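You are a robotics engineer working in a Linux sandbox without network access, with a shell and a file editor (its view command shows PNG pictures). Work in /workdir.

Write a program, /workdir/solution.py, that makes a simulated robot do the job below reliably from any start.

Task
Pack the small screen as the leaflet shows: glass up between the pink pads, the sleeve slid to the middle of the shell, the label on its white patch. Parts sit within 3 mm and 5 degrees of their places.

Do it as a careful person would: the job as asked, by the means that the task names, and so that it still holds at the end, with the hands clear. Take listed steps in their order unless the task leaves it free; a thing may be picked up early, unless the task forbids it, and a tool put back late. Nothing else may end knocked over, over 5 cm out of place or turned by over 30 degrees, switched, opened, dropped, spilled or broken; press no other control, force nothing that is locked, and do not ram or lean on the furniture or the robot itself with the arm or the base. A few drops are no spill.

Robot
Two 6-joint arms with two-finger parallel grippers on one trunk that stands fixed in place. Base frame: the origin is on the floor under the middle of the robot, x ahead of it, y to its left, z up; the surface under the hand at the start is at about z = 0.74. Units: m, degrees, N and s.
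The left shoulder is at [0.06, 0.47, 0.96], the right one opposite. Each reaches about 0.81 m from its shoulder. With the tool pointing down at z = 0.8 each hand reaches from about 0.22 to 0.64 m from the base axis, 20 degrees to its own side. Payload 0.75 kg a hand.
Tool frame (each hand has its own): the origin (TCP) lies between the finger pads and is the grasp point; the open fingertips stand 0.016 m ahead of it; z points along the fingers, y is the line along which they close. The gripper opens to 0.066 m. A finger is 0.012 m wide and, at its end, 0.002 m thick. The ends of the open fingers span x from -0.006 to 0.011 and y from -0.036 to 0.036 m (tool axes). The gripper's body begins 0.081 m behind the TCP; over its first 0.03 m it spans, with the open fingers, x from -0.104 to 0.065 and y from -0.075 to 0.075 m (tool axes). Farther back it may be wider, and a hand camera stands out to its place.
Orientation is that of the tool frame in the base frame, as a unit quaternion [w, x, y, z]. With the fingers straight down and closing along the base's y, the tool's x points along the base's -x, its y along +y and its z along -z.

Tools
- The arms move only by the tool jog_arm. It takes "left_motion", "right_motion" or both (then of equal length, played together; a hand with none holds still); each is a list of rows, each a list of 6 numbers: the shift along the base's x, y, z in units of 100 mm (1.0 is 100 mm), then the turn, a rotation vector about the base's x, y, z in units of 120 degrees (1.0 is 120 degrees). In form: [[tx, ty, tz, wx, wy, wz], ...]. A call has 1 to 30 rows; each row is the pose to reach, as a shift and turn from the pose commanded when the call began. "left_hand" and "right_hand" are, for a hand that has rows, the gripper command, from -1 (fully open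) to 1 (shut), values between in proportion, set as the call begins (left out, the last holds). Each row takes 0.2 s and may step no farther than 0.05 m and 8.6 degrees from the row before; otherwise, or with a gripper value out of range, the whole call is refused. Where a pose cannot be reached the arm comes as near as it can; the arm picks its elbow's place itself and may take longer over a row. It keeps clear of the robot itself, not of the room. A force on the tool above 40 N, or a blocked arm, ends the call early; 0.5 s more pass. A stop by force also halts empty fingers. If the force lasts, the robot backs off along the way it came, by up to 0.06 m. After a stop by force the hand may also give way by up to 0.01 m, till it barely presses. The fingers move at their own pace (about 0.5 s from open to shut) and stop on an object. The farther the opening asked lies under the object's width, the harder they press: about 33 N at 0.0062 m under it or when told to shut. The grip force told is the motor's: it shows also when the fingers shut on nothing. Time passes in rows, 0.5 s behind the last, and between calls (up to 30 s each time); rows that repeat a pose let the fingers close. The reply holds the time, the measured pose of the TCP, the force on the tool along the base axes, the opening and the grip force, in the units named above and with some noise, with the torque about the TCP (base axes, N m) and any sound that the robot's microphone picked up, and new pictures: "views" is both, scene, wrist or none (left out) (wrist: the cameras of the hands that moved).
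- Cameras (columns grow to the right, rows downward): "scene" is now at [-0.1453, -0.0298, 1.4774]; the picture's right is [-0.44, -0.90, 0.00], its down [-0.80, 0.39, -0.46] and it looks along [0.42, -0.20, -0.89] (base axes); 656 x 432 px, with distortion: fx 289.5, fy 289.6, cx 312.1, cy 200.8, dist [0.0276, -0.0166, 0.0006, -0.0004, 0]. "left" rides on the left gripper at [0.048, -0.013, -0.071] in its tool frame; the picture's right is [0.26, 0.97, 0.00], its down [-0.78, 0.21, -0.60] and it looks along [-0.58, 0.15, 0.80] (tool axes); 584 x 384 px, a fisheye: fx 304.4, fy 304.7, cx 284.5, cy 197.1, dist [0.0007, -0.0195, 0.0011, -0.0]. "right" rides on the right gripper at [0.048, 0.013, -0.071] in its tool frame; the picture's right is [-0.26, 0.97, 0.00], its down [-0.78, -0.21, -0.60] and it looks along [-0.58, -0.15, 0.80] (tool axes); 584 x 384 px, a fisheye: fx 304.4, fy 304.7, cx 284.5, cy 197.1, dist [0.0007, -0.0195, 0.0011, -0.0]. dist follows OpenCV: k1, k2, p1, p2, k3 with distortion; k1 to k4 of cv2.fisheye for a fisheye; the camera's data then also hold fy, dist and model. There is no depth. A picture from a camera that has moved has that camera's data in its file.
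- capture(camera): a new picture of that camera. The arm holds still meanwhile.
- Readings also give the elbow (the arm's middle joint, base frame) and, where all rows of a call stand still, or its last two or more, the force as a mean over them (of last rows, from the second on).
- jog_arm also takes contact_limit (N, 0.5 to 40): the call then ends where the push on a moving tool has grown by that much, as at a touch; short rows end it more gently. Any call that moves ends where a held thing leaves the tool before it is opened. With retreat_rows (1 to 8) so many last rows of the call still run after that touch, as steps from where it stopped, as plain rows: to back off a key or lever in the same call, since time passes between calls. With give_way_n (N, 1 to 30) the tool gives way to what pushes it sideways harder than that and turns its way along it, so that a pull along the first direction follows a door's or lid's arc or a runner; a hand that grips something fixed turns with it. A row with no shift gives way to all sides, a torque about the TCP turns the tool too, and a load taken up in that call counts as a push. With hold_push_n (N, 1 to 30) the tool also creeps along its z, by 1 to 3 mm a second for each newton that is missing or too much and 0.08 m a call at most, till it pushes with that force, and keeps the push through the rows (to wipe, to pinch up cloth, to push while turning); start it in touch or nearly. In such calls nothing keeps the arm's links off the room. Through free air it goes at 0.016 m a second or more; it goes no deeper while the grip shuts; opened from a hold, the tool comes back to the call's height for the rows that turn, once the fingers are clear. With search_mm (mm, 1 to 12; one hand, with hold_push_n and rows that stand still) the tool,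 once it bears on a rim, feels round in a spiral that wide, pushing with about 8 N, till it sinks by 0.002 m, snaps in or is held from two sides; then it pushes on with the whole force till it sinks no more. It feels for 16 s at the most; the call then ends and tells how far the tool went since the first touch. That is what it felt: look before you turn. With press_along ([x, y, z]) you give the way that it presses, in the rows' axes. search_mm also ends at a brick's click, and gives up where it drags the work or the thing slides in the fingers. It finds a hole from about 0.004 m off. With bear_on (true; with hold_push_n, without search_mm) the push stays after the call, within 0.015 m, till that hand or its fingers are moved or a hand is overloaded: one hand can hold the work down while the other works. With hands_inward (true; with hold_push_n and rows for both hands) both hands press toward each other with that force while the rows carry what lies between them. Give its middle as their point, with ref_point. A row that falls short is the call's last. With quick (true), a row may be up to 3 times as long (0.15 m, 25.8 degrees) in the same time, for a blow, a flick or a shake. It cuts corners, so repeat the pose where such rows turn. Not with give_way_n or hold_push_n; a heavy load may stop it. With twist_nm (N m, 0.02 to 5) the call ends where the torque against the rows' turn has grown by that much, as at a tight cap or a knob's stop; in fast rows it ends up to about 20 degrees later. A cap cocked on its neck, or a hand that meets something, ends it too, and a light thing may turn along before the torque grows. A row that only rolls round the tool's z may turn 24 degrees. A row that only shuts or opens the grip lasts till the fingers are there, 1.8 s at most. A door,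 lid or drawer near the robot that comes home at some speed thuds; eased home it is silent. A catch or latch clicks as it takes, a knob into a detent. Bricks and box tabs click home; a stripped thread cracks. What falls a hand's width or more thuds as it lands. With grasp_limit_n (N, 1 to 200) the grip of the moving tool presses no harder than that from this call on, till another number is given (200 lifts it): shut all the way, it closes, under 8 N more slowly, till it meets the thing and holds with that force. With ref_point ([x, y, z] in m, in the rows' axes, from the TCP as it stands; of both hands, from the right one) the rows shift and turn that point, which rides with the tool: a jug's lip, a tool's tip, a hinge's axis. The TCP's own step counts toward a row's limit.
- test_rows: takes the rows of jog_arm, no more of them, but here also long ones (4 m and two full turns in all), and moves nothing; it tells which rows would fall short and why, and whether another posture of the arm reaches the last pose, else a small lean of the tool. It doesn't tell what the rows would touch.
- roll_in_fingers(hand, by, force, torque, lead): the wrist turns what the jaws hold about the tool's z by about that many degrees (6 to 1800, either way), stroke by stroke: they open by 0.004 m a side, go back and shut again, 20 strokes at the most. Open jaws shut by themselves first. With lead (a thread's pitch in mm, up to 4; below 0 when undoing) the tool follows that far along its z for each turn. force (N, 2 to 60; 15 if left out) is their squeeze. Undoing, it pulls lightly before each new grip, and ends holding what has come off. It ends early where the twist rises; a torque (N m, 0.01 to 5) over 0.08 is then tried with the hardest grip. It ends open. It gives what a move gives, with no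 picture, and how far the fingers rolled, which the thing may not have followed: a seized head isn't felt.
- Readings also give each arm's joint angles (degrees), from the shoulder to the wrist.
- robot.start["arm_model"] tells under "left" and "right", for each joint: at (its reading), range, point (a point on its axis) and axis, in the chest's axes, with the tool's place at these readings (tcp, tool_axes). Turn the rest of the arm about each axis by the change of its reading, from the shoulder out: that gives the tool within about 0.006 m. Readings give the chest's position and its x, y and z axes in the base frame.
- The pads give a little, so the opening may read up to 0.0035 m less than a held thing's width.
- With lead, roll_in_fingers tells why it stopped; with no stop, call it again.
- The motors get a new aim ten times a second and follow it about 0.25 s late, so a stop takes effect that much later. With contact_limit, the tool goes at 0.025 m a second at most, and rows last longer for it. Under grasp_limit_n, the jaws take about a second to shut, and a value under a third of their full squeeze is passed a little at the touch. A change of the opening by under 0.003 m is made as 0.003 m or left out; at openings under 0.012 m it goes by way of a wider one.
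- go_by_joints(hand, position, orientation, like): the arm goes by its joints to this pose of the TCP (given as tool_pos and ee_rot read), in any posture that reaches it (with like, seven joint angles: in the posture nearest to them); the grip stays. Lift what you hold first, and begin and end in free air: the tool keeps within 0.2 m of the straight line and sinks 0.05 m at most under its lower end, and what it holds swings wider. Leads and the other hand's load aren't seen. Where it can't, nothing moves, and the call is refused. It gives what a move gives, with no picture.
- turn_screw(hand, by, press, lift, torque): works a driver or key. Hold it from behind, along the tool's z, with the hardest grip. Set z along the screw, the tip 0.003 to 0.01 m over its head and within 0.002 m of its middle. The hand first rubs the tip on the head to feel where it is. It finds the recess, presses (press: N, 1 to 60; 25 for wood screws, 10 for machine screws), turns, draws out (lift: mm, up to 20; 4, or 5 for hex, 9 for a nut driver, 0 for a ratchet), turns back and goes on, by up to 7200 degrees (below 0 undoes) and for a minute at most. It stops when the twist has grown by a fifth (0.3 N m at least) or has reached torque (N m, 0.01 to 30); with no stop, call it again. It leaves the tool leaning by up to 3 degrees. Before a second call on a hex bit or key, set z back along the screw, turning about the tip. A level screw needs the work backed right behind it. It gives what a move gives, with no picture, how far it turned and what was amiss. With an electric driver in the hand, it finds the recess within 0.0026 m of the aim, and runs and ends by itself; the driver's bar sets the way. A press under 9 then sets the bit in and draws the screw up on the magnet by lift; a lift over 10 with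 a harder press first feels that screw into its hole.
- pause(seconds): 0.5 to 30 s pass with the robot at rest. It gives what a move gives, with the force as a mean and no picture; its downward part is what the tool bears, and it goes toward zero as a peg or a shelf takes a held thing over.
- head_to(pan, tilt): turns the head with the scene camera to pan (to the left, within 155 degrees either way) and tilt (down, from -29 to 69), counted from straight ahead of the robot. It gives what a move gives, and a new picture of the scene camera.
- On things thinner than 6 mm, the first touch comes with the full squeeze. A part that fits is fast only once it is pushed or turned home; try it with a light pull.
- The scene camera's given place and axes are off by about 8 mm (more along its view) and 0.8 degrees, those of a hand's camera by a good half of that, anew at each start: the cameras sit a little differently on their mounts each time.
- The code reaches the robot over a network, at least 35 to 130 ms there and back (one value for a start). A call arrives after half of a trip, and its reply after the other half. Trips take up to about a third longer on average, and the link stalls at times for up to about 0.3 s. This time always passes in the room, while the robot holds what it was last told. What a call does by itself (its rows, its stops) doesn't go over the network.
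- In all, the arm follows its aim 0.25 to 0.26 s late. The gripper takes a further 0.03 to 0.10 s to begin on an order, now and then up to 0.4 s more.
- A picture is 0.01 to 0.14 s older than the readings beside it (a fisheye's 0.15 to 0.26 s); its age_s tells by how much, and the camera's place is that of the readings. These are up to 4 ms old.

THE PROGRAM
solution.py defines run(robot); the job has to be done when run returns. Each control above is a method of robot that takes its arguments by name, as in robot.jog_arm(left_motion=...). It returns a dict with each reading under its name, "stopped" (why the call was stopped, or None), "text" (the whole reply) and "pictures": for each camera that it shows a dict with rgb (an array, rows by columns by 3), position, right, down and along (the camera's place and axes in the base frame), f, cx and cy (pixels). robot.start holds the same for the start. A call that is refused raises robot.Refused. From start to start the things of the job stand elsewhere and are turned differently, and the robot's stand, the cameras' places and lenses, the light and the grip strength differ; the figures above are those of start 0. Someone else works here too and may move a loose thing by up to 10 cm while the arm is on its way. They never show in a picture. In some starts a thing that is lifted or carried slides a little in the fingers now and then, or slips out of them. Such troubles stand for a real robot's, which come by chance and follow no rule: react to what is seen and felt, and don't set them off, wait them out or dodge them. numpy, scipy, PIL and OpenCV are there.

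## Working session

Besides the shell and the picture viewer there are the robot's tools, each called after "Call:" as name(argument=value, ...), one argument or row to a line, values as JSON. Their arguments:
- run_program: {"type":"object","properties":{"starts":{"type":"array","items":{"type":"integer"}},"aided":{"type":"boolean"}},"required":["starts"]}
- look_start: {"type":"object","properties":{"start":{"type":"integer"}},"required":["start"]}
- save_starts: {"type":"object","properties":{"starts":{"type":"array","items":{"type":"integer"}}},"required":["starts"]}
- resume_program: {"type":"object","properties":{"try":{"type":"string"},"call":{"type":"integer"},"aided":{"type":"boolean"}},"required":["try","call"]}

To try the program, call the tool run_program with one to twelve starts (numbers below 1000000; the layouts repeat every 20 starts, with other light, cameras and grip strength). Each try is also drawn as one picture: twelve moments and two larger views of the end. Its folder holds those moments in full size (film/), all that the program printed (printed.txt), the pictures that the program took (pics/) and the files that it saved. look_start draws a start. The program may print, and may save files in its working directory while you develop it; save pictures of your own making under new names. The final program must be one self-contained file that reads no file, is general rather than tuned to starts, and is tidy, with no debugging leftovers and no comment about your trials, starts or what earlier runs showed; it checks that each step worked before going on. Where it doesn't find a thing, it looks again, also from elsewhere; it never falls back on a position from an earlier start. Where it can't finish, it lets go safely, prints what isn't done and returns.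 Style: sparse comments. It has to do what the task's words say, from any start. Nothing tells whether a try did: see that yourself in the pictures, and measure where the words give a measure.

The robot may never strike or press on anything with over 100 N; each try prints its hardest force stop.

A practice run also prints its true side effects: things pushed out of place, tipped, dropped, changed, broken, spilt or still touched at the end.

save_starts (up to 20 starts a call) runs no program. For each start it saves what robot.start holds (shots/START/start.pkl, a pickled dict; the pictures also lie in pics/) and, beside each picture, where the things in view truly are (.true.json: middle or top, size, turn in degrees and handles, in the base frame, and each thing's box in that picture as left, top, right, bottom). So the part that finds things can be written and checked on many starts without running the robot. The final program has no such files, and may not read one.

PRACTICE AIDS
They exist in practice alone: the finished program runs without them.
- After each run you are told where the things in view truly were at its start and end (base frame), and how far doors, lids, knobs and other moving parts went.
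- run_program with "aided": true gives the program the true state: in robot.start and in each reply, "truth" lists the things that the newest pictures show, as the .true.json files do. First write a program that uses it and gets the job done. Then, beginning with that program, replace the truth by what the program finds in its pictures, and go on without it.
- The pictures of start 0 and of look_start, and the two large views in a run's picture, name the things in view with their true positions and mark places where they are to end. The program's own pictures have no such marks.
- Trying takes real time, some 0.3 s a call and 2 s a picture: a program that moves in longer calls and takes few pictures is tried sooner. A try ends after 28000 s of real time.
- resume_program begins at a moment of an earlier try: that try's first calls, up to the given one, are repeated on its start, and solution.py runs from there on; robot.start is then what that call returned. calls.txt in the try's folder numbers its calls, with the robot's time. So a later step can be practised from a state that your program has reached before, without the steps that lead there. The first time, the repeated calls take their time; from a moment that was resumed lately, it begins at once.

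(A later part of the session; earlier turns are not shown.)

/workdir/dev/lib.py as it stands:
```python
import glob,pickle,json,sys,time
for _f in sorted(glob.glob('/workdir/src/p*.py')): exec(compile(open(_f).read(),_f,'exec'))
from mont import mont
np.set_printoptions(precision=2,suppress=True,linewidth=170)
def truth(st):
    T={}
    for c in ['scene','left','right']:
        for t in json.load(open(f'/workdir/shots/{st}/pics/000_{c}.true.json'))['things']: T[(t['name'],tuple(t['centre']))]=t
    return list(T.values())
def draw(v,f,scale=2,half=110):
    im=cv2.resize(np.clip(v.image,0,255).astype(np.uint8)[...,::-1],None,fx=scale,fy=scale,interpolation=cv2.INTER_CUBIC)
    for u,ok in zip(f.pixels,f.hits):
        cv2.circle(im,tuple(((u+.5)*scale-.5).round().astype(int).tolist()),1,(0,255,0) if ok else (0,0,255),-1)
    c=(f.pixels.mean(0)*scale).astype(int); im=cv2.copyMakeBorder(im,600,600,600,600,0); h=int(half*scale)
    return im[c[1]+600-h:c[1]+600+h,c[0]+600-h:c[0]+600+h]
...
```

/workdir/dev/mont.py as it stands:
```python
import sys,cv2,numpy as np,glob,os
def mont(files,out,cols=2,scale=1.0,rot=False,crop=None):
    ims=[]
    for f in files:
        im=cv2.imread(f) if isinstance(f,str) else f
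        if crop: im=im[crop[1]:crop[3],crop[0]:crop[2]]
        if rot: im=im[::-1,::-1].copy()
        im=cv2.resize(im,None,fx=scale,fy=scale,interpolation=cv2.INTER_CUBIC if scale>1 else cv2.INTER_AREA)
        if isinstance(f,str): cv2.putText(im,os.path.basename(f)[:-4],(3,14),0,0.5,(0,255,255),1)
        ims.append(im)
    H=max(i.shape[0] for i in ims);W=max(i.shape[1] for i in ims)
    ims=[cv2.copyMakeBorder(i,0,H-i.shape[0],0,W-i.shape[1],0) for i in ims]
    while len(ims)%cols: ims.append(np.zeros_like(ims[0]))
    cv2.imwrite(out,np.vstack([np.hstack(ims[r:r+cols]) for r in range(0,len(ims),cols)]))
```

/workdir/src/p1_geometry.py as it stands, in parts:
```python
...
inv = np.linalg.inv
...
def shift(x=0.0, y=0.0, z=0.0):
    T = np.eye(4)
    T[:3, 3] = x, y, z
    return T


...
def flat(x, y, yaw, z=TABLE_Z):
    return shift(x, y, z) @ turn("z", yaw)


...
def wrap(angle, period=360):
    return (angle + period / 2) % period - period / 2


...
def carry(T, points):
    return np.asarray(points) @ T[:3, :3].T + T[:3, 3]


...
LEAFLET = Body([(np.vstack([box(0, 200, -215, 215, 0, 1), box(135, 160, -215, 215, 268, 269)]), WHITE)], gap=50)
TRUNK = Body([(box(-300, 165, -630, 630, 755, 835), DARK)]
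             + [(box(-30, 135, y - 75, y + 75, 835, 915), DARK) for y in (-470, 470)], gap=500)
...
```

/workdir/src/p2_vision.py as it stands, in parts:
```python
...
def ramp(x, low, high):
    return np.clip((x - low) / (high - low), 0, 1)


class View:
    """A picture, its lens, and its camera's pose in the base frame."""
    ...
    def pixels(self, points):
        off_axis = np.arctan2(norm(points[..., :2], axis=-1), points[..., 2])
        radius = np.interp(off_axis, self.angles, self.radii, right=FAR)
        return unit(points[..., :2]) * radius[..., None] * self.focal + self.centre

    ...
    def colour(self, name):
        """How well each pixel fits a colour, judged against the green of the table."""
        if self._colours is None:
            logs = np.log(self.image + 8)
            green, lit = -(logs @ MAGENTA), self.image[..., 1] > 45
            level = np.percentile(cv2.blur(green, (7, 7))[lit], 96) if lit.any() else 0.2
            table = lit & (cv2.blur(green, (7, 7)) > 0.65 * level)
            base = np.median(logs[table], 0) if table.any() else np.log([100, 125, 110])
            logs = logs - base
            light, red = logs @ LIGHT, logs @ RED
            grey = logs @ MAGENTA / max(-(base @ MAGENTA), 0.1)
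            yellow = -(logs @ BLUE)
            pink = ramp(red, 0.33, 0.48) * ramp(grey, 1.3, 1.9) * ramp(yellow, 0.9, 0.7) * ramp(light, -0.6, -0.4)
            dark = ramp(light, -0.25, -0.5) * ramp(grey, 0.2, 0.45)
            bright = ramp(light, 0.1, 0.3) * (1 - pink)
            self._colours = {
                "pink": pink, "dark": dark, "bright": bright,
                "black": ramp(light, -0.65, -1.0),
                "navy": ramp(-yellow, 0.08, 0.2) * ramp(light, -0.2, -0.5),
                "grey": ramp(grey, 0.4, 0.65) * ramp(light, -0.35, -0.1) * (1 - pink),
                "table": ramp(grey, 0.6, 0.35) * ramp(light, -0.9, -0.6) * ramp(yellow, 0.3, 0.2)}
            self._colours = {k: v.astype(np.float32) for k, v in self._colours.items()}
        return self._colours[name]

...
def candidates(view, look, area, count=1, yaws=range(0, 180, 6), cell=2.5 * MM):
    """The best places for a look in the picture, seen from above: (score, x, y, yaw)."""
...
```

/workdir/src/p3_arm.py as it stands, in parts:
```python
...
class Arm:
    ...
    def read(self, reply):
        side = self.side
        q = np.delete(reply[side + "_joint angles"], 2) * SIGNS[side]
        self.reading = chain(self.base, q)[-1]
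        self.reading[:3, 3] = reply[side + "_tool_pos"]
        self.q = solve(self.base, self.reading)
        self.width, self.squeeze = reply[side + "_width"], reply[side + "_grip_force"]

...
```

Call:
run_program(
  starts=[10,11,12,13,14,15,16,17,18,19],
)

```text
start 10: the program ran to its end; ended at 22 s after 19 calls; force stops 0; side effects: none; picture: runs/011_start10/film.png
truly, at the start (base frame, m): moulded screen shell middle [0.477, -0.067, 0.747], turned -166.0 degrees; foam pad middle [0.339, 0.114, 0.756], turned 3.0 degrees; small phone screen middle [0.334, 0.209, 0.756], turned 3.0 degrees; foam pad middle [0.329, 0.304, 0.756], turned 3.0 degrees; card sleeve middle [0.346, -0.222, 0.749], turned 70.0 degrees; sleeve label middle [0.412, -0.363, 0.785], turned -25.0 degrees; ribbed pad rest middle [0.334, 0.209, 0.747], turned -87.0 degrees; label block middle [0.436, -0.375, 0.762], turned -115.0 degrees; sleeve leaflet middle [0.715, 0.008, 0.873], turned -77.0 degrees
truly, at the end (base frame, m): moulded screen shell middle [0.477, -0.067, 0.747], turned -166.0 degrees; foam pad middle [0.339, 0.114, 0.756], turned 3.0 degrees; small phone screen middle [0.334, 0.209, 0.756], turned 3.0 degrees; foam pad middle [0.329, 0.304, 0.756], turned 3.0 degrees; card sleeve middle [0.346, -0.222, 0.749], turned 70.0 degrees; sleeve label middle [0.412, -0.363, 0.785], turned -25.0 degrees; label block middle [0.436, -0.375, 0.762], turned -115.0 degrees; ribbed pad rest middle [0.334, 0.209, 0.747], turned -87.0 degrees
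left [ 3.41 -2.38 -0.74 -0.26  0.19  0.04]
right [ 0.54  1.26  5.34 -0.28  0.12 -0.67]

start 11: the program ran to its end; ended at 22 s after 20 calls; force stops 0; side effects: none; picture: runs/011_start11/film.png
truly, at the start (base frame, m): moulded screen shell middle [0.34, -0.211, 0.747], turned -145.0 degrees; foam pad middle [0.323, 0.018, 0.756], turned -14.0 degrees; small phone screen middle [0.347, 0.11, 0.756], turned -14.0 degrees; foam pad middle [0.37, 0.202, 0.756], turned -14.0 degrees; card sleeve middle [0.48, -0.356, 0.749], turned 124.0 degrees; sleeve label middle [0.331, -0.468, 0.785], turned -11.0 degrees; ribbed pad rest middle [0.347, 0.11, 0.747], turned -104.0 degrees; label block middle [0.357, -0.473, 0.762], turned -101.0 degrees; sleeve leaflet middle [0.586, -0.07, 0.873], turned -89.0 degrees
truly, at the end (base frame, m): moulded screen shell middle [0.34, -0.211, 0.747], turned -145.0 degrees; foam pad middle [0.323, 0.018, 0.756], turned -14.0 degrees; small phone screen middle [0.347, 0.11, 0.756], turned -14.0 degrees; foam pad middle [0.37, 0.202, 0.756], turned -14.0 degrees; card sleeve middle [0.48, -0.356, 0.749], turned 124.0 degrees; sleeve label middle [0.331, -0.468, 0.785], turned -11.0 degrees; label block middle [0.357, -0.473, 0.762], turned -101.0 degrees
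left [-4.25  3.32  3.59 -0.03 -0.52  0.16]
right [ 0.14 -2.32 -2.24  0.55  0.07  0.27]

start 12: the program ran to its end; ended at 22 s after 19 calls; force stops 0; side effects: none; picture: runs/011_start12/film.png
truly, at the start (base frame, m): moulded screen shell middle [0.382, -0.034, 0.747], turned 167.0 degrees; foam pad middle [0.336, 0.126, 0.756], turned 3.0 degrees; small phone screen middle [0.33, 0.221, 0.756], turned 3.0 degrees; foam pad middle [0.325, 0.316, 0.756], turned 3.0 degrees; card sleeve middle [0.43, -0.217, 0.749], turned -169.0 degrees; sleeve label middle [0.53, -0.309, 0.785], turned -34.0 degrees; label block middle [0.552, -0.324, 0.762], turned -124.0 degrees; ribbed pad rest middle [0.33, 0.221, 0.747], turned -87.0 degrees; sleeve leaflet middle [0.631, 0.078, 0.873], turned -70.0 degrees
truly, at the end (base frame, m): moulded screen shell middle [0.382, -0.034, 0.747], turned 167.0 degrees; foam pad middle [0.336, 0.126, 0.756], turned 3.0 degrees; small phone screen middle [0.33, 0.221, 0.756], turned 3.0 degrees; foam pad middle [0.325, 0.316, 0.756], turned 3.0 degrees; card sleeve middle [0.43, -0.217, 0.749], turned -169.0 degrees; sleeve label middle [0.53, -0.309, 0.785], turned -34.0 degrees; label block middle [0.552, -0.324, 0.762], turned -124.0 degrees; ribbed pad rest middle [0.33, 0.221, 0.747], turned -87.0 degrees
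left [ 3.76 -4.07  4.31  0.19 -0.13  0.27]
right [-1.59 -3.73 -3.23 -0.31 -0.35 -0.3 ]

start 13: the program ran to its end; ended at 24 s after 19 calls; force stops 0; side effects: none; picture: runs/011_start13/film.png
truly, at the start (base frame, m): moulded screen shell middle [0.377, -0.078, 0.747], turned 12.0 degrees; foam pad middle [0.314, 0.119, 0.756], turned 14.0 degrees; small phone screen middle [0.291, 0.211, 0.756], turned 14.0 degrees; foam pad middle [0.268, 0.304, 0.756], turned 14.0 degrees; card sleeve middle [0.341, -0.24, 0.749], turned -62.0 degrees; sleeve label middle [0.347, -0.413, 0.785], turned -18.0 degrees; label block middle [0.373, -0.421, 0.762], turned -108.0 degrees; ribbed pad rest middle [0.291, 0.211, 0.747], turned -76.0 degrees; sleeve leaflet middle [0.63, -0.057, 0.873], turned -105.0 degrees
truly, at the end (base frame, m): moulded screen shell middle [0.377, -0.078, 0.747], turned 12.0 degrees; foam pad middle [0.314, 0.119, 0.756], turned 14.0 degrees; small phone screen middle [0.291, 0.211, 0.756], turned 14.0 degrees; foam pad middle [0.268, 0.304, 0.756], turned 14.0 degrees; card sleeve middle [0.341, -0.24, 0.749], turned -62.0 degrees; sleeve label middle [0.347, -0.413, 0.785], turned -18.0 degrees; label block middle [0.373, -0.421, 0.762], turned -108.0 degrees; ribbed pad rest middle [0.291, 0.211, 0.747], turned -76.0 degrees; sealed ampelvo carton middle [0.717, 0.435, 0.791], turned -93.0 degrees; sealed ampelvo carton middle [0.723, 0.57, 0.791], turned -88.0 degrees
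left [-1.69 -2.42 -4.95 -0.02  0.21 -0.24]
right [ 3.62 -0.61  4.41 -0.25 -0.33  0.44]

start 14: the program ran to its end; ended at 23 s after 19 calls; force stops 0; side effects: none; picture: runs/011_start14/film.png
truly, at the start (base frame, m): moulded screen shell middle [0.365, 0.034, 0.747], turned 177.0 degrees; foam pad middle [0.337, 0.16, 0.756], turned 6.0 degrees; small phone screen middle [0.328, 0.255, 0.756], turned 6.0 degrees; foam pad middle [0.318, 0.35, 0.756], turned 6.0 degrees; card sleeve middle [0.315, -0.069, 0.749], turned 16.0 degrees; sleeve label middle [0.495, -0.255, 0.785], turned 8.0 degrees; ribbed pad rest middle [0.328, 0.255, 0.747], turned -84.0 degrees; sleeve leaflet middle [0.6, 0.032, 0.873], turned -79.0 degrees; label block middle [0.522, -0.251, 0.762], turned -82.0 degrees
truly, at the end (base frame, m): moulded screen shell middle [0.365, 0.034, 0.747], turned 177.0 degrees; foam pad middle [0.337, 0.16, 0.756], turned 6.0 degrees; small phone screen middle [0.328, 0.255, 0.756], turned 6.0 degrees; foam pad middle [0.318, 0.35, 0.756], turned 6.0 degrees; card sleeve middle [0.315, -0.069, 0.749], turned 16.0 degrees; sleeve label middle [0.495, -0.255, 0.785], turned 8.0 degrees; ribbed pad rest middle [0.328, 0.255, 0.747], turned -84.0 degrees; label block middle [0.522, -0.251, 0.762], turned -82.0 degrees; sealed ampelvo carton middle [0.717, 0.535, 0.791], turned -92.0 degrees
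left [-1.32  2.17  1.03 -0.05  0.08  0.39]
right [ 4.05  3.29  6.87  0.01 -0.25 -0.07]

start 15: the program ran to its end; ended at 21 s after 19 calls; force stops 0; side effects: none; picture: runs/011_start15/film.png
truly, at the start (base frame, m): moulded screen shell middle [0.336, -0.073, 0.747], turned 44.0 degrees; foam pad middle [0.309, 0.073, 0.756], turned 3.0 degrees; small phone screen middle [0.304, 0.168, 0.756], turned 3.0 degrees; foam pad middle [0.298, 0.263, 0.756], turned 3.0 degrees; card sleeve middle [0.323, -0.203, 0.749], turned 16.0 degrees; sleeve label middle [0.458, -0.396, 0.785], turned 8.0 degrees; label block middle [0.485, -0.392, 0.762], turned -82.0 degrees; ribbed pad rest middle [0.304, 0.168, 0.747], turned -87.0 degrees; sleeve leaflet middle [0.628, -0.097, 0.873], turned -80.0 degrees
truly, at the end (base frame, m): moulded screen shell middle [0.336, -0.073, 0.747], turned 44.0 degrees; foam pad middle [0.309, 0.073, 0.756], turned 3.0 degrees; small phone screen middle [0.304, 0.168, 0.756], turned 3.0 degrees; foam pad middle [0.298, 0.263, 0.756], turned 3.0 degrees; card sleeve middle [0.323, -0.203, 0.749], turned 16.0 degrees; sleeve label middle [0.458, -0.396, 0.785], turned 8.0 degrees; label block middle [0.485, -0.392, 0.762], turned -82.0 degrees; ribbed pad rest middle [0.304, 0.168, 0.747], turned -87.0 degrees
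left [-2.05  3.3   5.4   0.31  0.05  0.26]
right [-1.66 -3.01  1.22  0.11 -0.18 -0.31]

start 16: the program ran to its end; ended at 24 s after 19 calls; force stops 0; side effects: none; picture: runs/011_start16/film.png
truly, at the start (base frame, m): moulded screen shell middle [0.486, -0.048, 0.747], turned 8.0 degrees; foam pad middle [0.382, 0.127, 0.756], turned -5.0 degrees; small phone screen middle [0.39, 0.221, 0.756], turned -5.0 degrees; foam pad middle [0.399, 0.316, 0.756], turned -5.0 degrees; card sleeve middle [0.358, -0.089, 0.749], turned 97.0 degrees; sleeve label middle [0.349, -0.391, 0.785], turned -21.0 degrees; ribbed pad rest middle [0.39, 0.221, 0.747], turned -95.0 degrees; label block middle [0.374, -0.4, 0.762], turned -111.0 degrees; sleeve leaflet middle [0.688, -0.028, 0.873], turned -82.0 degrees
truly, at the end (base frame, m): moulded screen shell middle [0.486, -0.048, 0.747], turned 8.0 degrees; foam pad middle [0.382, 0.127, 0.756], turned -5.0 degrees; small phone screen middle [0.39, 0.221, 0.756], turned -5.0 degrees; foam pad middle [0.399, 0.316, 0.756], turned -5.0 degrees; card sleeve middle [0.358, -0.089, 0.749], turned 97.0 degrees; sleeve label middle [0.349, -0.391, 0.785], turned -21.0 degrees; label block middle [0.374, -0.4, 0.762], turned -111.0 degrees; ribbed pad rest middle [0.39, 0.221, 0.747], turned -95.0 degrees
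left [ 2.76  3.56  6.8  -0.1  -0.2  -0.17]
right [-4.31  1.62  4.63 -0.38 -0.19 -0.03]

start 17: the program ran to its end; ended at 23 s after 19 calls; force stops 0; side effects: none; picture: runs/011_start17/film.png
truly, at the start (base frame, m): moulded screen shell middle [0.413, -0.087, 0.747], turned 123.0 degrees; foam pad middle [0.44, 0.131, 0.756], turned 10.0 degrees; small phone screen middle [0.424, 0.225, 0.756], turned 10.0 degrees; foam pad middle [0.408, 0.318, 0.756], turned 10.0 degrees; card sleeve middle [0.448, -0.25, 0.749], turned -35.0 degrees; sleeve label middle [0.341, -0.405, 0.785], turned -5.0 degrees; ribbed pad rest middle [0.424, 0.225, 0.747], turned -80.0 degrees; label block middle [0.368, -0.407, 0.762], turned -95.0 degrees; sleeve leaflet middle [0.701, -0.045, 0.873], turned -83.0 degrees
truly, at the end (base frame, m): moulded screen shell middle [0.413, -0.087, 0.747], turned 123.0 degrees; foam pad middle [0.44, 0.131, 0.756], turned 10.0 degrees; small phone screen middle [0.424, 0.225, 0.756], turned 10.0 degrees; foam pad middle [0.408, 0.318, 0.756], turned 10.0 degrees; card sleeve middle [0.448, -0.25, 0.749], turned -35.0 degrees; sleeve label middle [0.341, -0.405, 0.785], turned -5.0 degrees; label block middle [0.368, -0.407, 0.762], turned -95.0 degrees; ribbed pad rest middle [0.424, 0.225, 0.747], turned -80.0 degrees
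left [-2.54  0.53  1.74  0.15  0.37  0.65]
right [ 0.91  4.22  6.71 -0.03  0.44  0.21]

start 18: the program ran to its end; ended at 22 s after 19 calls; force stops 0; side effects: none; picture: runs/011_start18/film.png
truly, at the start (base frame, m): moulded screen shell middle [0.29, -0.047, 0.747], turned -152.0 degrees; foam pad middle [0.271, 0.159, 0.756], turned 4.0 degrees; small phone screen middle [0.263, 0.254, 0.756], turned 4.0 degrees; foam pad middle [0.256, 0.349, 0.756], turned 4.0 degrees; card sleeve middle [0.42, -0.169, 0.749], turned -108.0 degrees; sleeve label middle [0.322, -0.331, 0.785], turned 37.0 degrees; label block middle [0.344, -0.315, 0.762], turned -53.0 degrees; ribbed pad rest middle [0.263, 0.254, 0.747], turned -86.0 degrees; sleeve leaflet middle [0.621, 0.047, 0.873], turned -92.0 degrees
truly, at the end (base frame, m): moulded screen shell middle [0.29, -0.047, 0.747], turned -152.0 degrees; foam pad middle [0.271, 0.159, 0.756], turned 4.0 degrees; small phone screen middle [0.263, 0.254, 0.756], turned 4.0 degrees; foam pad middle [0.256, 0.349, 0.756], turned 4.0 degrees; card sleeve middle [0.42, -0.169, 0.749], turned -108.0 degrees; sleeve label middle [0.322, -0.331, 0.785], turned 37.0 degrees; label block middle [0.344, -0.315, 0.762], turned -53.0 degrees; ribbed pad rest middle [0.263, 0.254, 0.747], turned -86.0 degrees; sealed ampelvo carton middle [0.717, 0.485, 0.791], turned -93.0 degrees
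left [  2.51   1.62 -10.7    0.57   0.08   0.01]
right [ 0.65 -6.78 16.96  0.42 -0.13 -0.11]

start 19: the program ran to its end; ended at 23 s after 19 calls; force stops 0; side effects: none; picture: runs/011_start19/film.png
truly, at the start (base frame, m): moulded screen shell middle [0.398, -0.197, 0.747], turned -68.0 degrees; foam pad middle [0.394, 0.013, 0.756], turned 2.0 degrees; small phone screen middle [0.39, 0.108, 0.756], turned 2.0 degrees; foam pad middle [0.387, 0.203, 0.756], turned 2.0 degrees; card sleeve middle [0.352, -0.386, 0.749], turned 76.0 degrees; sleeve label middle [0.45, -0.479, 0.785], turned 1.0 degrees; ribbed pad rest middle [0.39, 0.108, 0.747], turned -88.0 degrees; label block middle [0.477, -0.478, 0.762], turned -89.0 degrees; sleeve leaflet middle [0.669, -0.079, 0.873], turned -80.0 degrees
truly, at the end (base frame, m): moulded screen shell middle [0.398, -0.197, 0.747], turned -68.0 degrees; foam pad middle [0.394, 0.013, 0.756], turned 2.0 degrees; small phone screen middle [0.39, 0.108, 0.756], turned 2.0 degrees; foam pad middle [0.387, 0.203, 0.756], turned 2.0 degrees; card sleeve middle [0.352, -0.386, 0.749], turned 76.0 degrees; sleeve label middle [0.45, -0.479, 0.785], turned 1.0 degrees; label block middle [0.477, -0.478, 0.762], turned -89.0 degrees
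left [ 2.68  4.74  5.76 -0.05  0.58  0.18]
right [ 5.23 -0.06 -6.85  0.25  0.09  0.18]
```

```bash
cd /workdir/dev; cat >> lib.py <<'E'
def scenes(st):
    L=pickle.load(open(f'/workdir/runs/{"010" if st<10 else "011"}_start{st}/log.pkl','rb'))
    return [l[2]['pictures']['scene'] for l in L if l[0]=='head_to']
E
python - <<'E'
from lib import *
ims=[np.asarray(scenes(st)[k]['rgb'])[...,::-1].copy() for st,k in((0,0),(0,2),(8,0),(7,0))]
mont(ims,'../v/a.png',2)
print([p['position'] for p in scenes(0)],[scenes(s)[0]['position'] for s in (1,2,8)])
E
```

```text
[array([-0.13, -0.  ,  1.49]), array([-0.14, -0.  ,  1.48]), array([-0.12, -0.  ,  1.51])] [array([-0.13, -0.  ,  1.49]), array([-0.13, -0.  ,  1.49]), array([-0.13, -0.  ,  1.49])]
```

View /workdir/v/a.png

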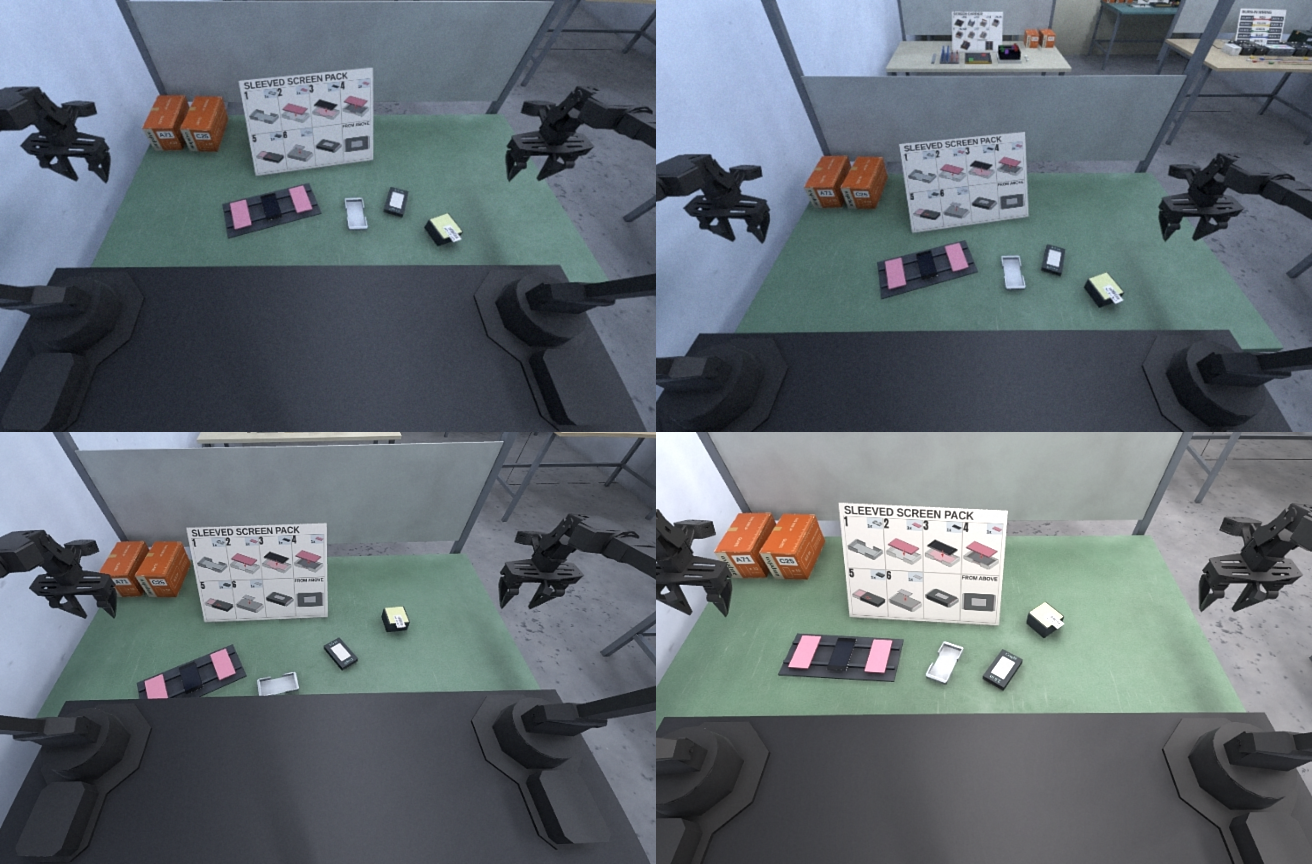

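```bash
cd /workdir/dev; cat > t1.py <<'E'
from lib import *
N={'rest':'ribbed pad rest','block':'label block','pad':'foam pad','screen':'small phone screen','shell':'moulded screen shell','sleeve':'card sleeve'}
only=sys.argv[1:] or list(N)
for st in range(20):
    v=View(scenes(st)[0]); v.blockers=[(TRUNK,inv(v.pose))]; T=truth(st); line=f'{st:2d}'; t0=time.time()
    sc,x,y,yaw=candidates(v,'leaflet',(0.4,0.76,-0.4,0.4),1,range(-72,73,4),.005)[0]; v.blockers.append((LEAFLET,inv(v.pose)@flat(x,y,yaw))); p=flat(x,y,yaw)@shift(0.097)
    ts=[t for t in T if t['name']=='sleeve leaflet']
    if ts: e=inv(p)@np.r_[ts[0]['centre'],1]; line+=' lea %.2f %3.0f %3.0f %3.0f'%(sc,e[0]*1e3,e[1]*1e3,wrap(yaw-ts[0]['yaw']-90,180))
    for k in only:
        c=candidates(v,k,(0.18,0.72,-0.62,0.6),3 if k=='pad' else 2,**({'yaws':range(-90,91,6)} if k=='block' else {}))
        ts=[t for t in T if t['name']==N[k]]
        if not ts: line+=' | ?'; continue
        sc,x,y,yaw=c[1 if k=='pad' else 0]; t=min(ts,key=lambda t:np.hypot(t['centre'][0]-x,t['centre'][1]-y))
        line+=' | %s %.2f/%.2f %3.0f %3.0f'%(k[:3],sc,c[-1][0],1000*np.hypot(t['centre'][0]-x,t['centre'][1]-y),wrap(yaw-t['yaw']-(90 if k in('block','rest','leaflet') else 0),180))
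    print(line,'%.1f'%(time.time()-t0))
E
python t1.py
python - <<'E'
from lib import *
ims=[]
for st in(0,7,1,14):
    v=View(scenes(st)[0]); t=[t for t in truth(st) if t['name']=='card sleeve'][0]; u=v.pixels(carry(inv(v.pose),t['centre'])).astype(int)
    cr=lambda im:im[u[1]-30:u[1]+30,u[0]-30:u[0]+30]
    ims.append(cr(v.image[...,::-1]).astype(np.uint8))
    for c in('dark','bright','grey','table','black'): ims.append(cv2.cvtColor((cr(v.colour(c))*255).astype(np.uint8),cv2.COLOR_GRAY2BGR))
mont(ims,'../v/a.png',6,3)
E
```

```text
 0 lea 0.93 -19 -17   2 | res 0.95/0.70  17   1 | blo 0.84/0.62  15  -2 | pad 0.95/0.46  20   1 | scr 0.87/0.56  21   1 | she 0.98/0.66  18   4 | sle 0.46/0.40  13   3 2.1
 1 lea 0.90 -22 -30   2 | res 0.84/0.60  20  -3 | blo 0.82/0.58  26   2 | pad 0.99/0.45  27   3 | scr 0.91/0.58  24   3 | she 0.69/0.59  31   9 | sle 0.50/0.41  20  -5 2.1
 2 lea 0.92  -3   0   0 | res 0.97/0.74   7  -2 | blo 0.79/0.62  21   1 | pad 0.95/0.45  13  -2 | scr 0.81/0.57  12  -2 | she 0.99/0.63  16   1 | sle 0.51/0.41  14   2 2.1
 3 | res 0.97/0.74  30   3 | blo 0.82/0.64  17   4 | pad 0.97/0.48  28   3 | scr 0.78/0.53  25   3 | she 0.99/0.57  24   1 | sle 0.57/0.36  21   2 2.1
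 4 lea 0.92   4 -14  -1 | res 0.89/0.66  14   0 | blo 0.80/0.65   9  -2 | pad 0.98/0.42   4   0 | scr 0.92/0.52   7   0 | she 1.00/0.70   6   0 | sle 0.37/0.35 255 -74 1.9
 5 lea 0.89  14  -9   3 | res 0.98/0.72  19   1 | blo 0.83/0.57   5   5 | pad 0.99/0.47   8   1 | scr 0.81/0.56  14   1 | she 1.00/0.56   9   2 | sle 0.61/0.42   8  -2 1.9
 6 lea 0.91 -13 -28   2 | res 0.95/0.69   8   2 | blo 0.83/0.60  21  -1 | pad 0.97/0.45  13   2 | scr 0.88/0.58  13  -4 | she 1.00/0.62  15   0 | sle 0.46/0.40  17   4 1.9
 7 lea 0.89  -1 -33   1 | res 0.91/0.68   8  -2 | blo 0.84/0.59   8   4 | pad 0.76/0.43   9   4 | scr 0.82/0.57  10  -2 | she 0.99/0.66   4  -2 | sle 0.46/0.40   7  -2 2.1
 8 lea 0.90 -18 -30   3 | res 0.81/0.62  11   3 | blo 0.83/0.59  35   1 | pad 0.79/0.47  26   9 | scr 0.76/0.56  12   3 | she 0.74/0.65  20   6 | sle 0.44/0.40  16  -2 2.1
 9 lea 0.90  10   5  -2 | ? | blo 0.83/0.61  15  -1 | pad 0.89/0.40   7   2 | scr 0.76/0.48   8  -4 | she 1.00/0.65   9  -1 | sle 0.46/0.36  18  -2 2.1
10 lea 0.93  11  26  -1 | res 0.95/0.69  29  -3 | blo 0.81/0.61  30   1 | pad 0.99/0.47  27  -3 | scr 0.85/0.55  27  -3 | she 0.99/0.68  28  -2 | sle 0.45/0.40  26  -4 2.1
11 lea 0.86 -17 -11   3 | res 0.94/0.69  18  -4 | blo 0.81/0.57  14  -1 | pad 0.98/0.44  25   2 | scr 0.86/0.56  21   2 | she 0.99/0.59  16   1 | sle 0.58/0.43  13   2 2.0
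12 lea 0.91  -5 -14   0 | res 0.92/0.68   9  -3 | blo 0.82/0.61   9  -2 | pad 0.97/0.47  11  -3 | scr 0.86/0.57  12  -3 | she 0.99/0.63   7  -5 | sle 0.46/0.44   7   1 2.0
13 lea 0.88  14 -43  -1 | res 0.82/0.59  17  -2 | blo 0.79/0.59  31   0 | pad 0.99/0.43  19  -2 | scr 0.84/0.55  19  -2 | she 1.00/0.58  23   0 | sle 0.51/0.37  28   2 2.1
14 lea 0.84  15 -25   5 | res 0.92/0.67  14   0 | blo 0.83/0.61  12  -2 | pad 0.99/0.46   7   0 | scr 0.90/0.52   8   0 | she 1.00/0.67   8  -3 | sle 0.43/0.40  15   2 2.1
15 lea 0.90  26  -9  -2 | res 0.85/0.60  13  -3 | blo 0.84/0.59  23  -2 | pad 0.97/0.45  12  -3 | scr 0.92/0.58  14  -3 | she 1.00/0.61  16  -2 | sle 0.42/0.39  26   2 2.0
16 lea 0.91 -18   1   0 | res 0.95/0.70  15  -1 | blo 0.79/0.64  20   3 | pad 0.96/0.46  19  -1 | scr 0.82/0.55  21  -1 | she 1.00/0.56  20  -2 | sle 0.50/0.35  15  -1 2.0
17 lea 0.93  -1  -3   1 | res 0.97/0.72   6   2 | blo 0.83/0.61  19  -1 | pad 0.98/0.45  10   2 | scr 0.82/0.58   6   2 | she 0.99/0.66  14   3 | sle 0.46/0.39  13  -1 2.1
18 lea 0.90   0 -11  -2 | res 0.80/0.59   9  -4 | blo 0.81/0.59  12  -1 | pad 0.97/0.48   7  -4 | scr 0.88/0.57  11  -4 | she 0.96/0.60   3  -4 | sle 0.39/0.36  10   0 2.0
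19 lea 0.90 -10 -18   2 | res 0.91/0.66  11  -2 | blo 0.83/0.60  14  -1 | pad 0.98/0.47  15  -2 | scr 0.90/0.57  14  -2 | she 0.99/0.53  11   2 | sle 0.54/0.39  14   2 2.1
```

View /workdir/v/a.png

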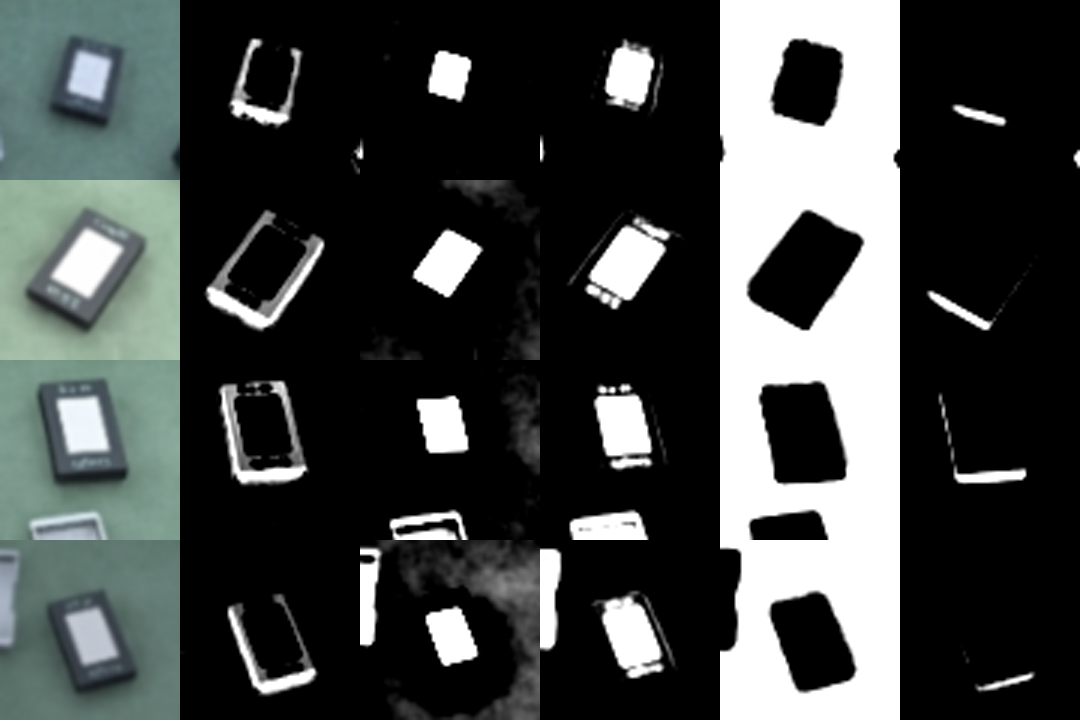

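```bash
cd /workdir; python - <<'E'
s=open('src/p2_vision.py').read()
a=s.index('            pink = ramp(red'); b=s.index('            self._colours = {k: v.astype')
s=s[:a]+'''            pink = ramp(red, 0.22, 0.36) * ramp(grey, 1.2, 1.6) * ramp(yellow, 0.9, 0.7) * ramp(light, -0.6, -0.4)
            table = ramp(grey, 0.6, 0.35) * ramp(light, -0.9, -0.6) * ramp(yellow, 0.3, 0.2)
            bright = ramp(light, 0.1, 0.3) * (1 - pink) * (1 - table)
            self._colours = {
                "pink": pink, "table": table, "bright": bright,
                "dark": ramp(light, 0.1, -0.1) * (1 - table) * (1 - pink),
                "black": ramp(light, -0.65, -1.0),
                "navy": ramp(-yellow, 0.08, 0.2) * ramp(light, -0.2, -0.5),
                "grey": ramp(grey, 0.4, 0.65) * ramp(light, -0.35, -0.1) * (1 - pink)}
'''+s[b:]
open('src/p2_vision.py','w').write(s)
E
cd dev; python t1.py rest block pad sleeve | cut -c1-3,24-
```

```text
 0  | res 0.99/0.74  16   1 | blo 0.72/0.62  13  -2 | pad 0.86/0.45  22   1 | sle 0.92/0.32  16   3 1.5
 1  | res 0.98/0.73  20  -3 | blo 0.67/0.58  22   2 | pad 0.96/0.46  29   3 | sle 0.95/0.44  22   1 1.5
 2  | res 0.99/0.75  14  -2 | blo 0.62/0.60 363 -11 | pad 0.91/0.45  15  -2 | sle 0.91/0.28  16   2 1.5
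 3   3 | blo 0.67/0.64  18   4 | pad 0.95/0.46  31   3 | sle 0.92/0.38  19   2 1.5
 4  | res 0.98/0.71  11   0 | blo 0.83/0.65   8  -2 | pad 0.95/0.43   4   0 | sle 0.89/0.43   5   4 1.5
 5  | res 0.99/0.73  19   1 | blo 0.66/0.58   5   5 | pad 0.98/0.50  11   1 | sle 0.96/0.34   9  -2 1.5
 6  | res 0.99/0.73   4   2 | blo 0.61/0.60 301 -37 | pad 0.92/0.44  15   2 | sle 0.90/0.27  19   4 1.5
 7  | res 0.99/0.74   5  -2 | blo 0.84/0.60   8   4 | pad 0.97/0.48  11  -2 | sle 0.96/0.42   5  -2 1.5
 8  | res 0.82/0.64  13   3 | blo 0.69/0.61  30   1 | pad 0.81/0.46  26   3 | sle 0.95/0.40  23  -2 1.5
 9  | ? | blo 0.61/0.51 309  17 | pad 0.80/0.44   5   2 | sle 0.89/0.32  15  -2 1.5
10  | res 0.99/0.72  32  -3 | blo 0.80/0.62  28   1 | pad 0.96/0.48  27  -3 | sle 0.93/0.47  26  -4 1.5
11  | res 0.99/0.73  18   2 | blo 0.58/0.55 1073 -79 | pad 0.94/0.45  25   2 | sle 0.93/0.38  16   2 1.5
12  | res 0.99/0.74   7  -3 | blo 0.62/0.59 351  22 | pad 0.97/0.48  11   3 | sle 0.92/0.47   7   1 1.5
13  | res 0.86/0.62  17  -2 | blo 0.73/0.59  31   0 | pad 0.97/0.43  19  -2 | sle 0.92/0.45  28   2 1.5
14  | res 0.99/0.72  13   0 | blo 0.62/0.62  16   4 | pad 0.96/0.45   5   0 | sle 0.92/0.34  10   2 1.5
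15  | res 0.98/0.72  12  -3 | blo 0.80/0.59  25  -2 | pad 0.96/0.46  12  -3 | sle 0.94/0.44  21   2 1.5
16  | res 0.99/0.73  19  -1 | blo 0.64/0.60 561 -69 | pad 0.93/0.46  22  -1 | sle 0.90/0.41  18  -1 1.5
17  | res 0.99/0.73  10   2 | blo 0.61/0.59 556 -85 | pad 0.93/0.46  10   2 | sle 0.93/0.37  16  -1 1.5
18  | res 0.83/0.63   5  -4 | blo 0.74/0.59  14  -1 | pad 0.93/0.45   9  -4 | sle 0.90/0.38   8   0 1.5
19  | res 0.99/0.73  11  -2 | blo 0.60/0.57 328  89 | pad 0.95/0.48  14  -2 | sle 0.93/0.27  12   2 1.5
```

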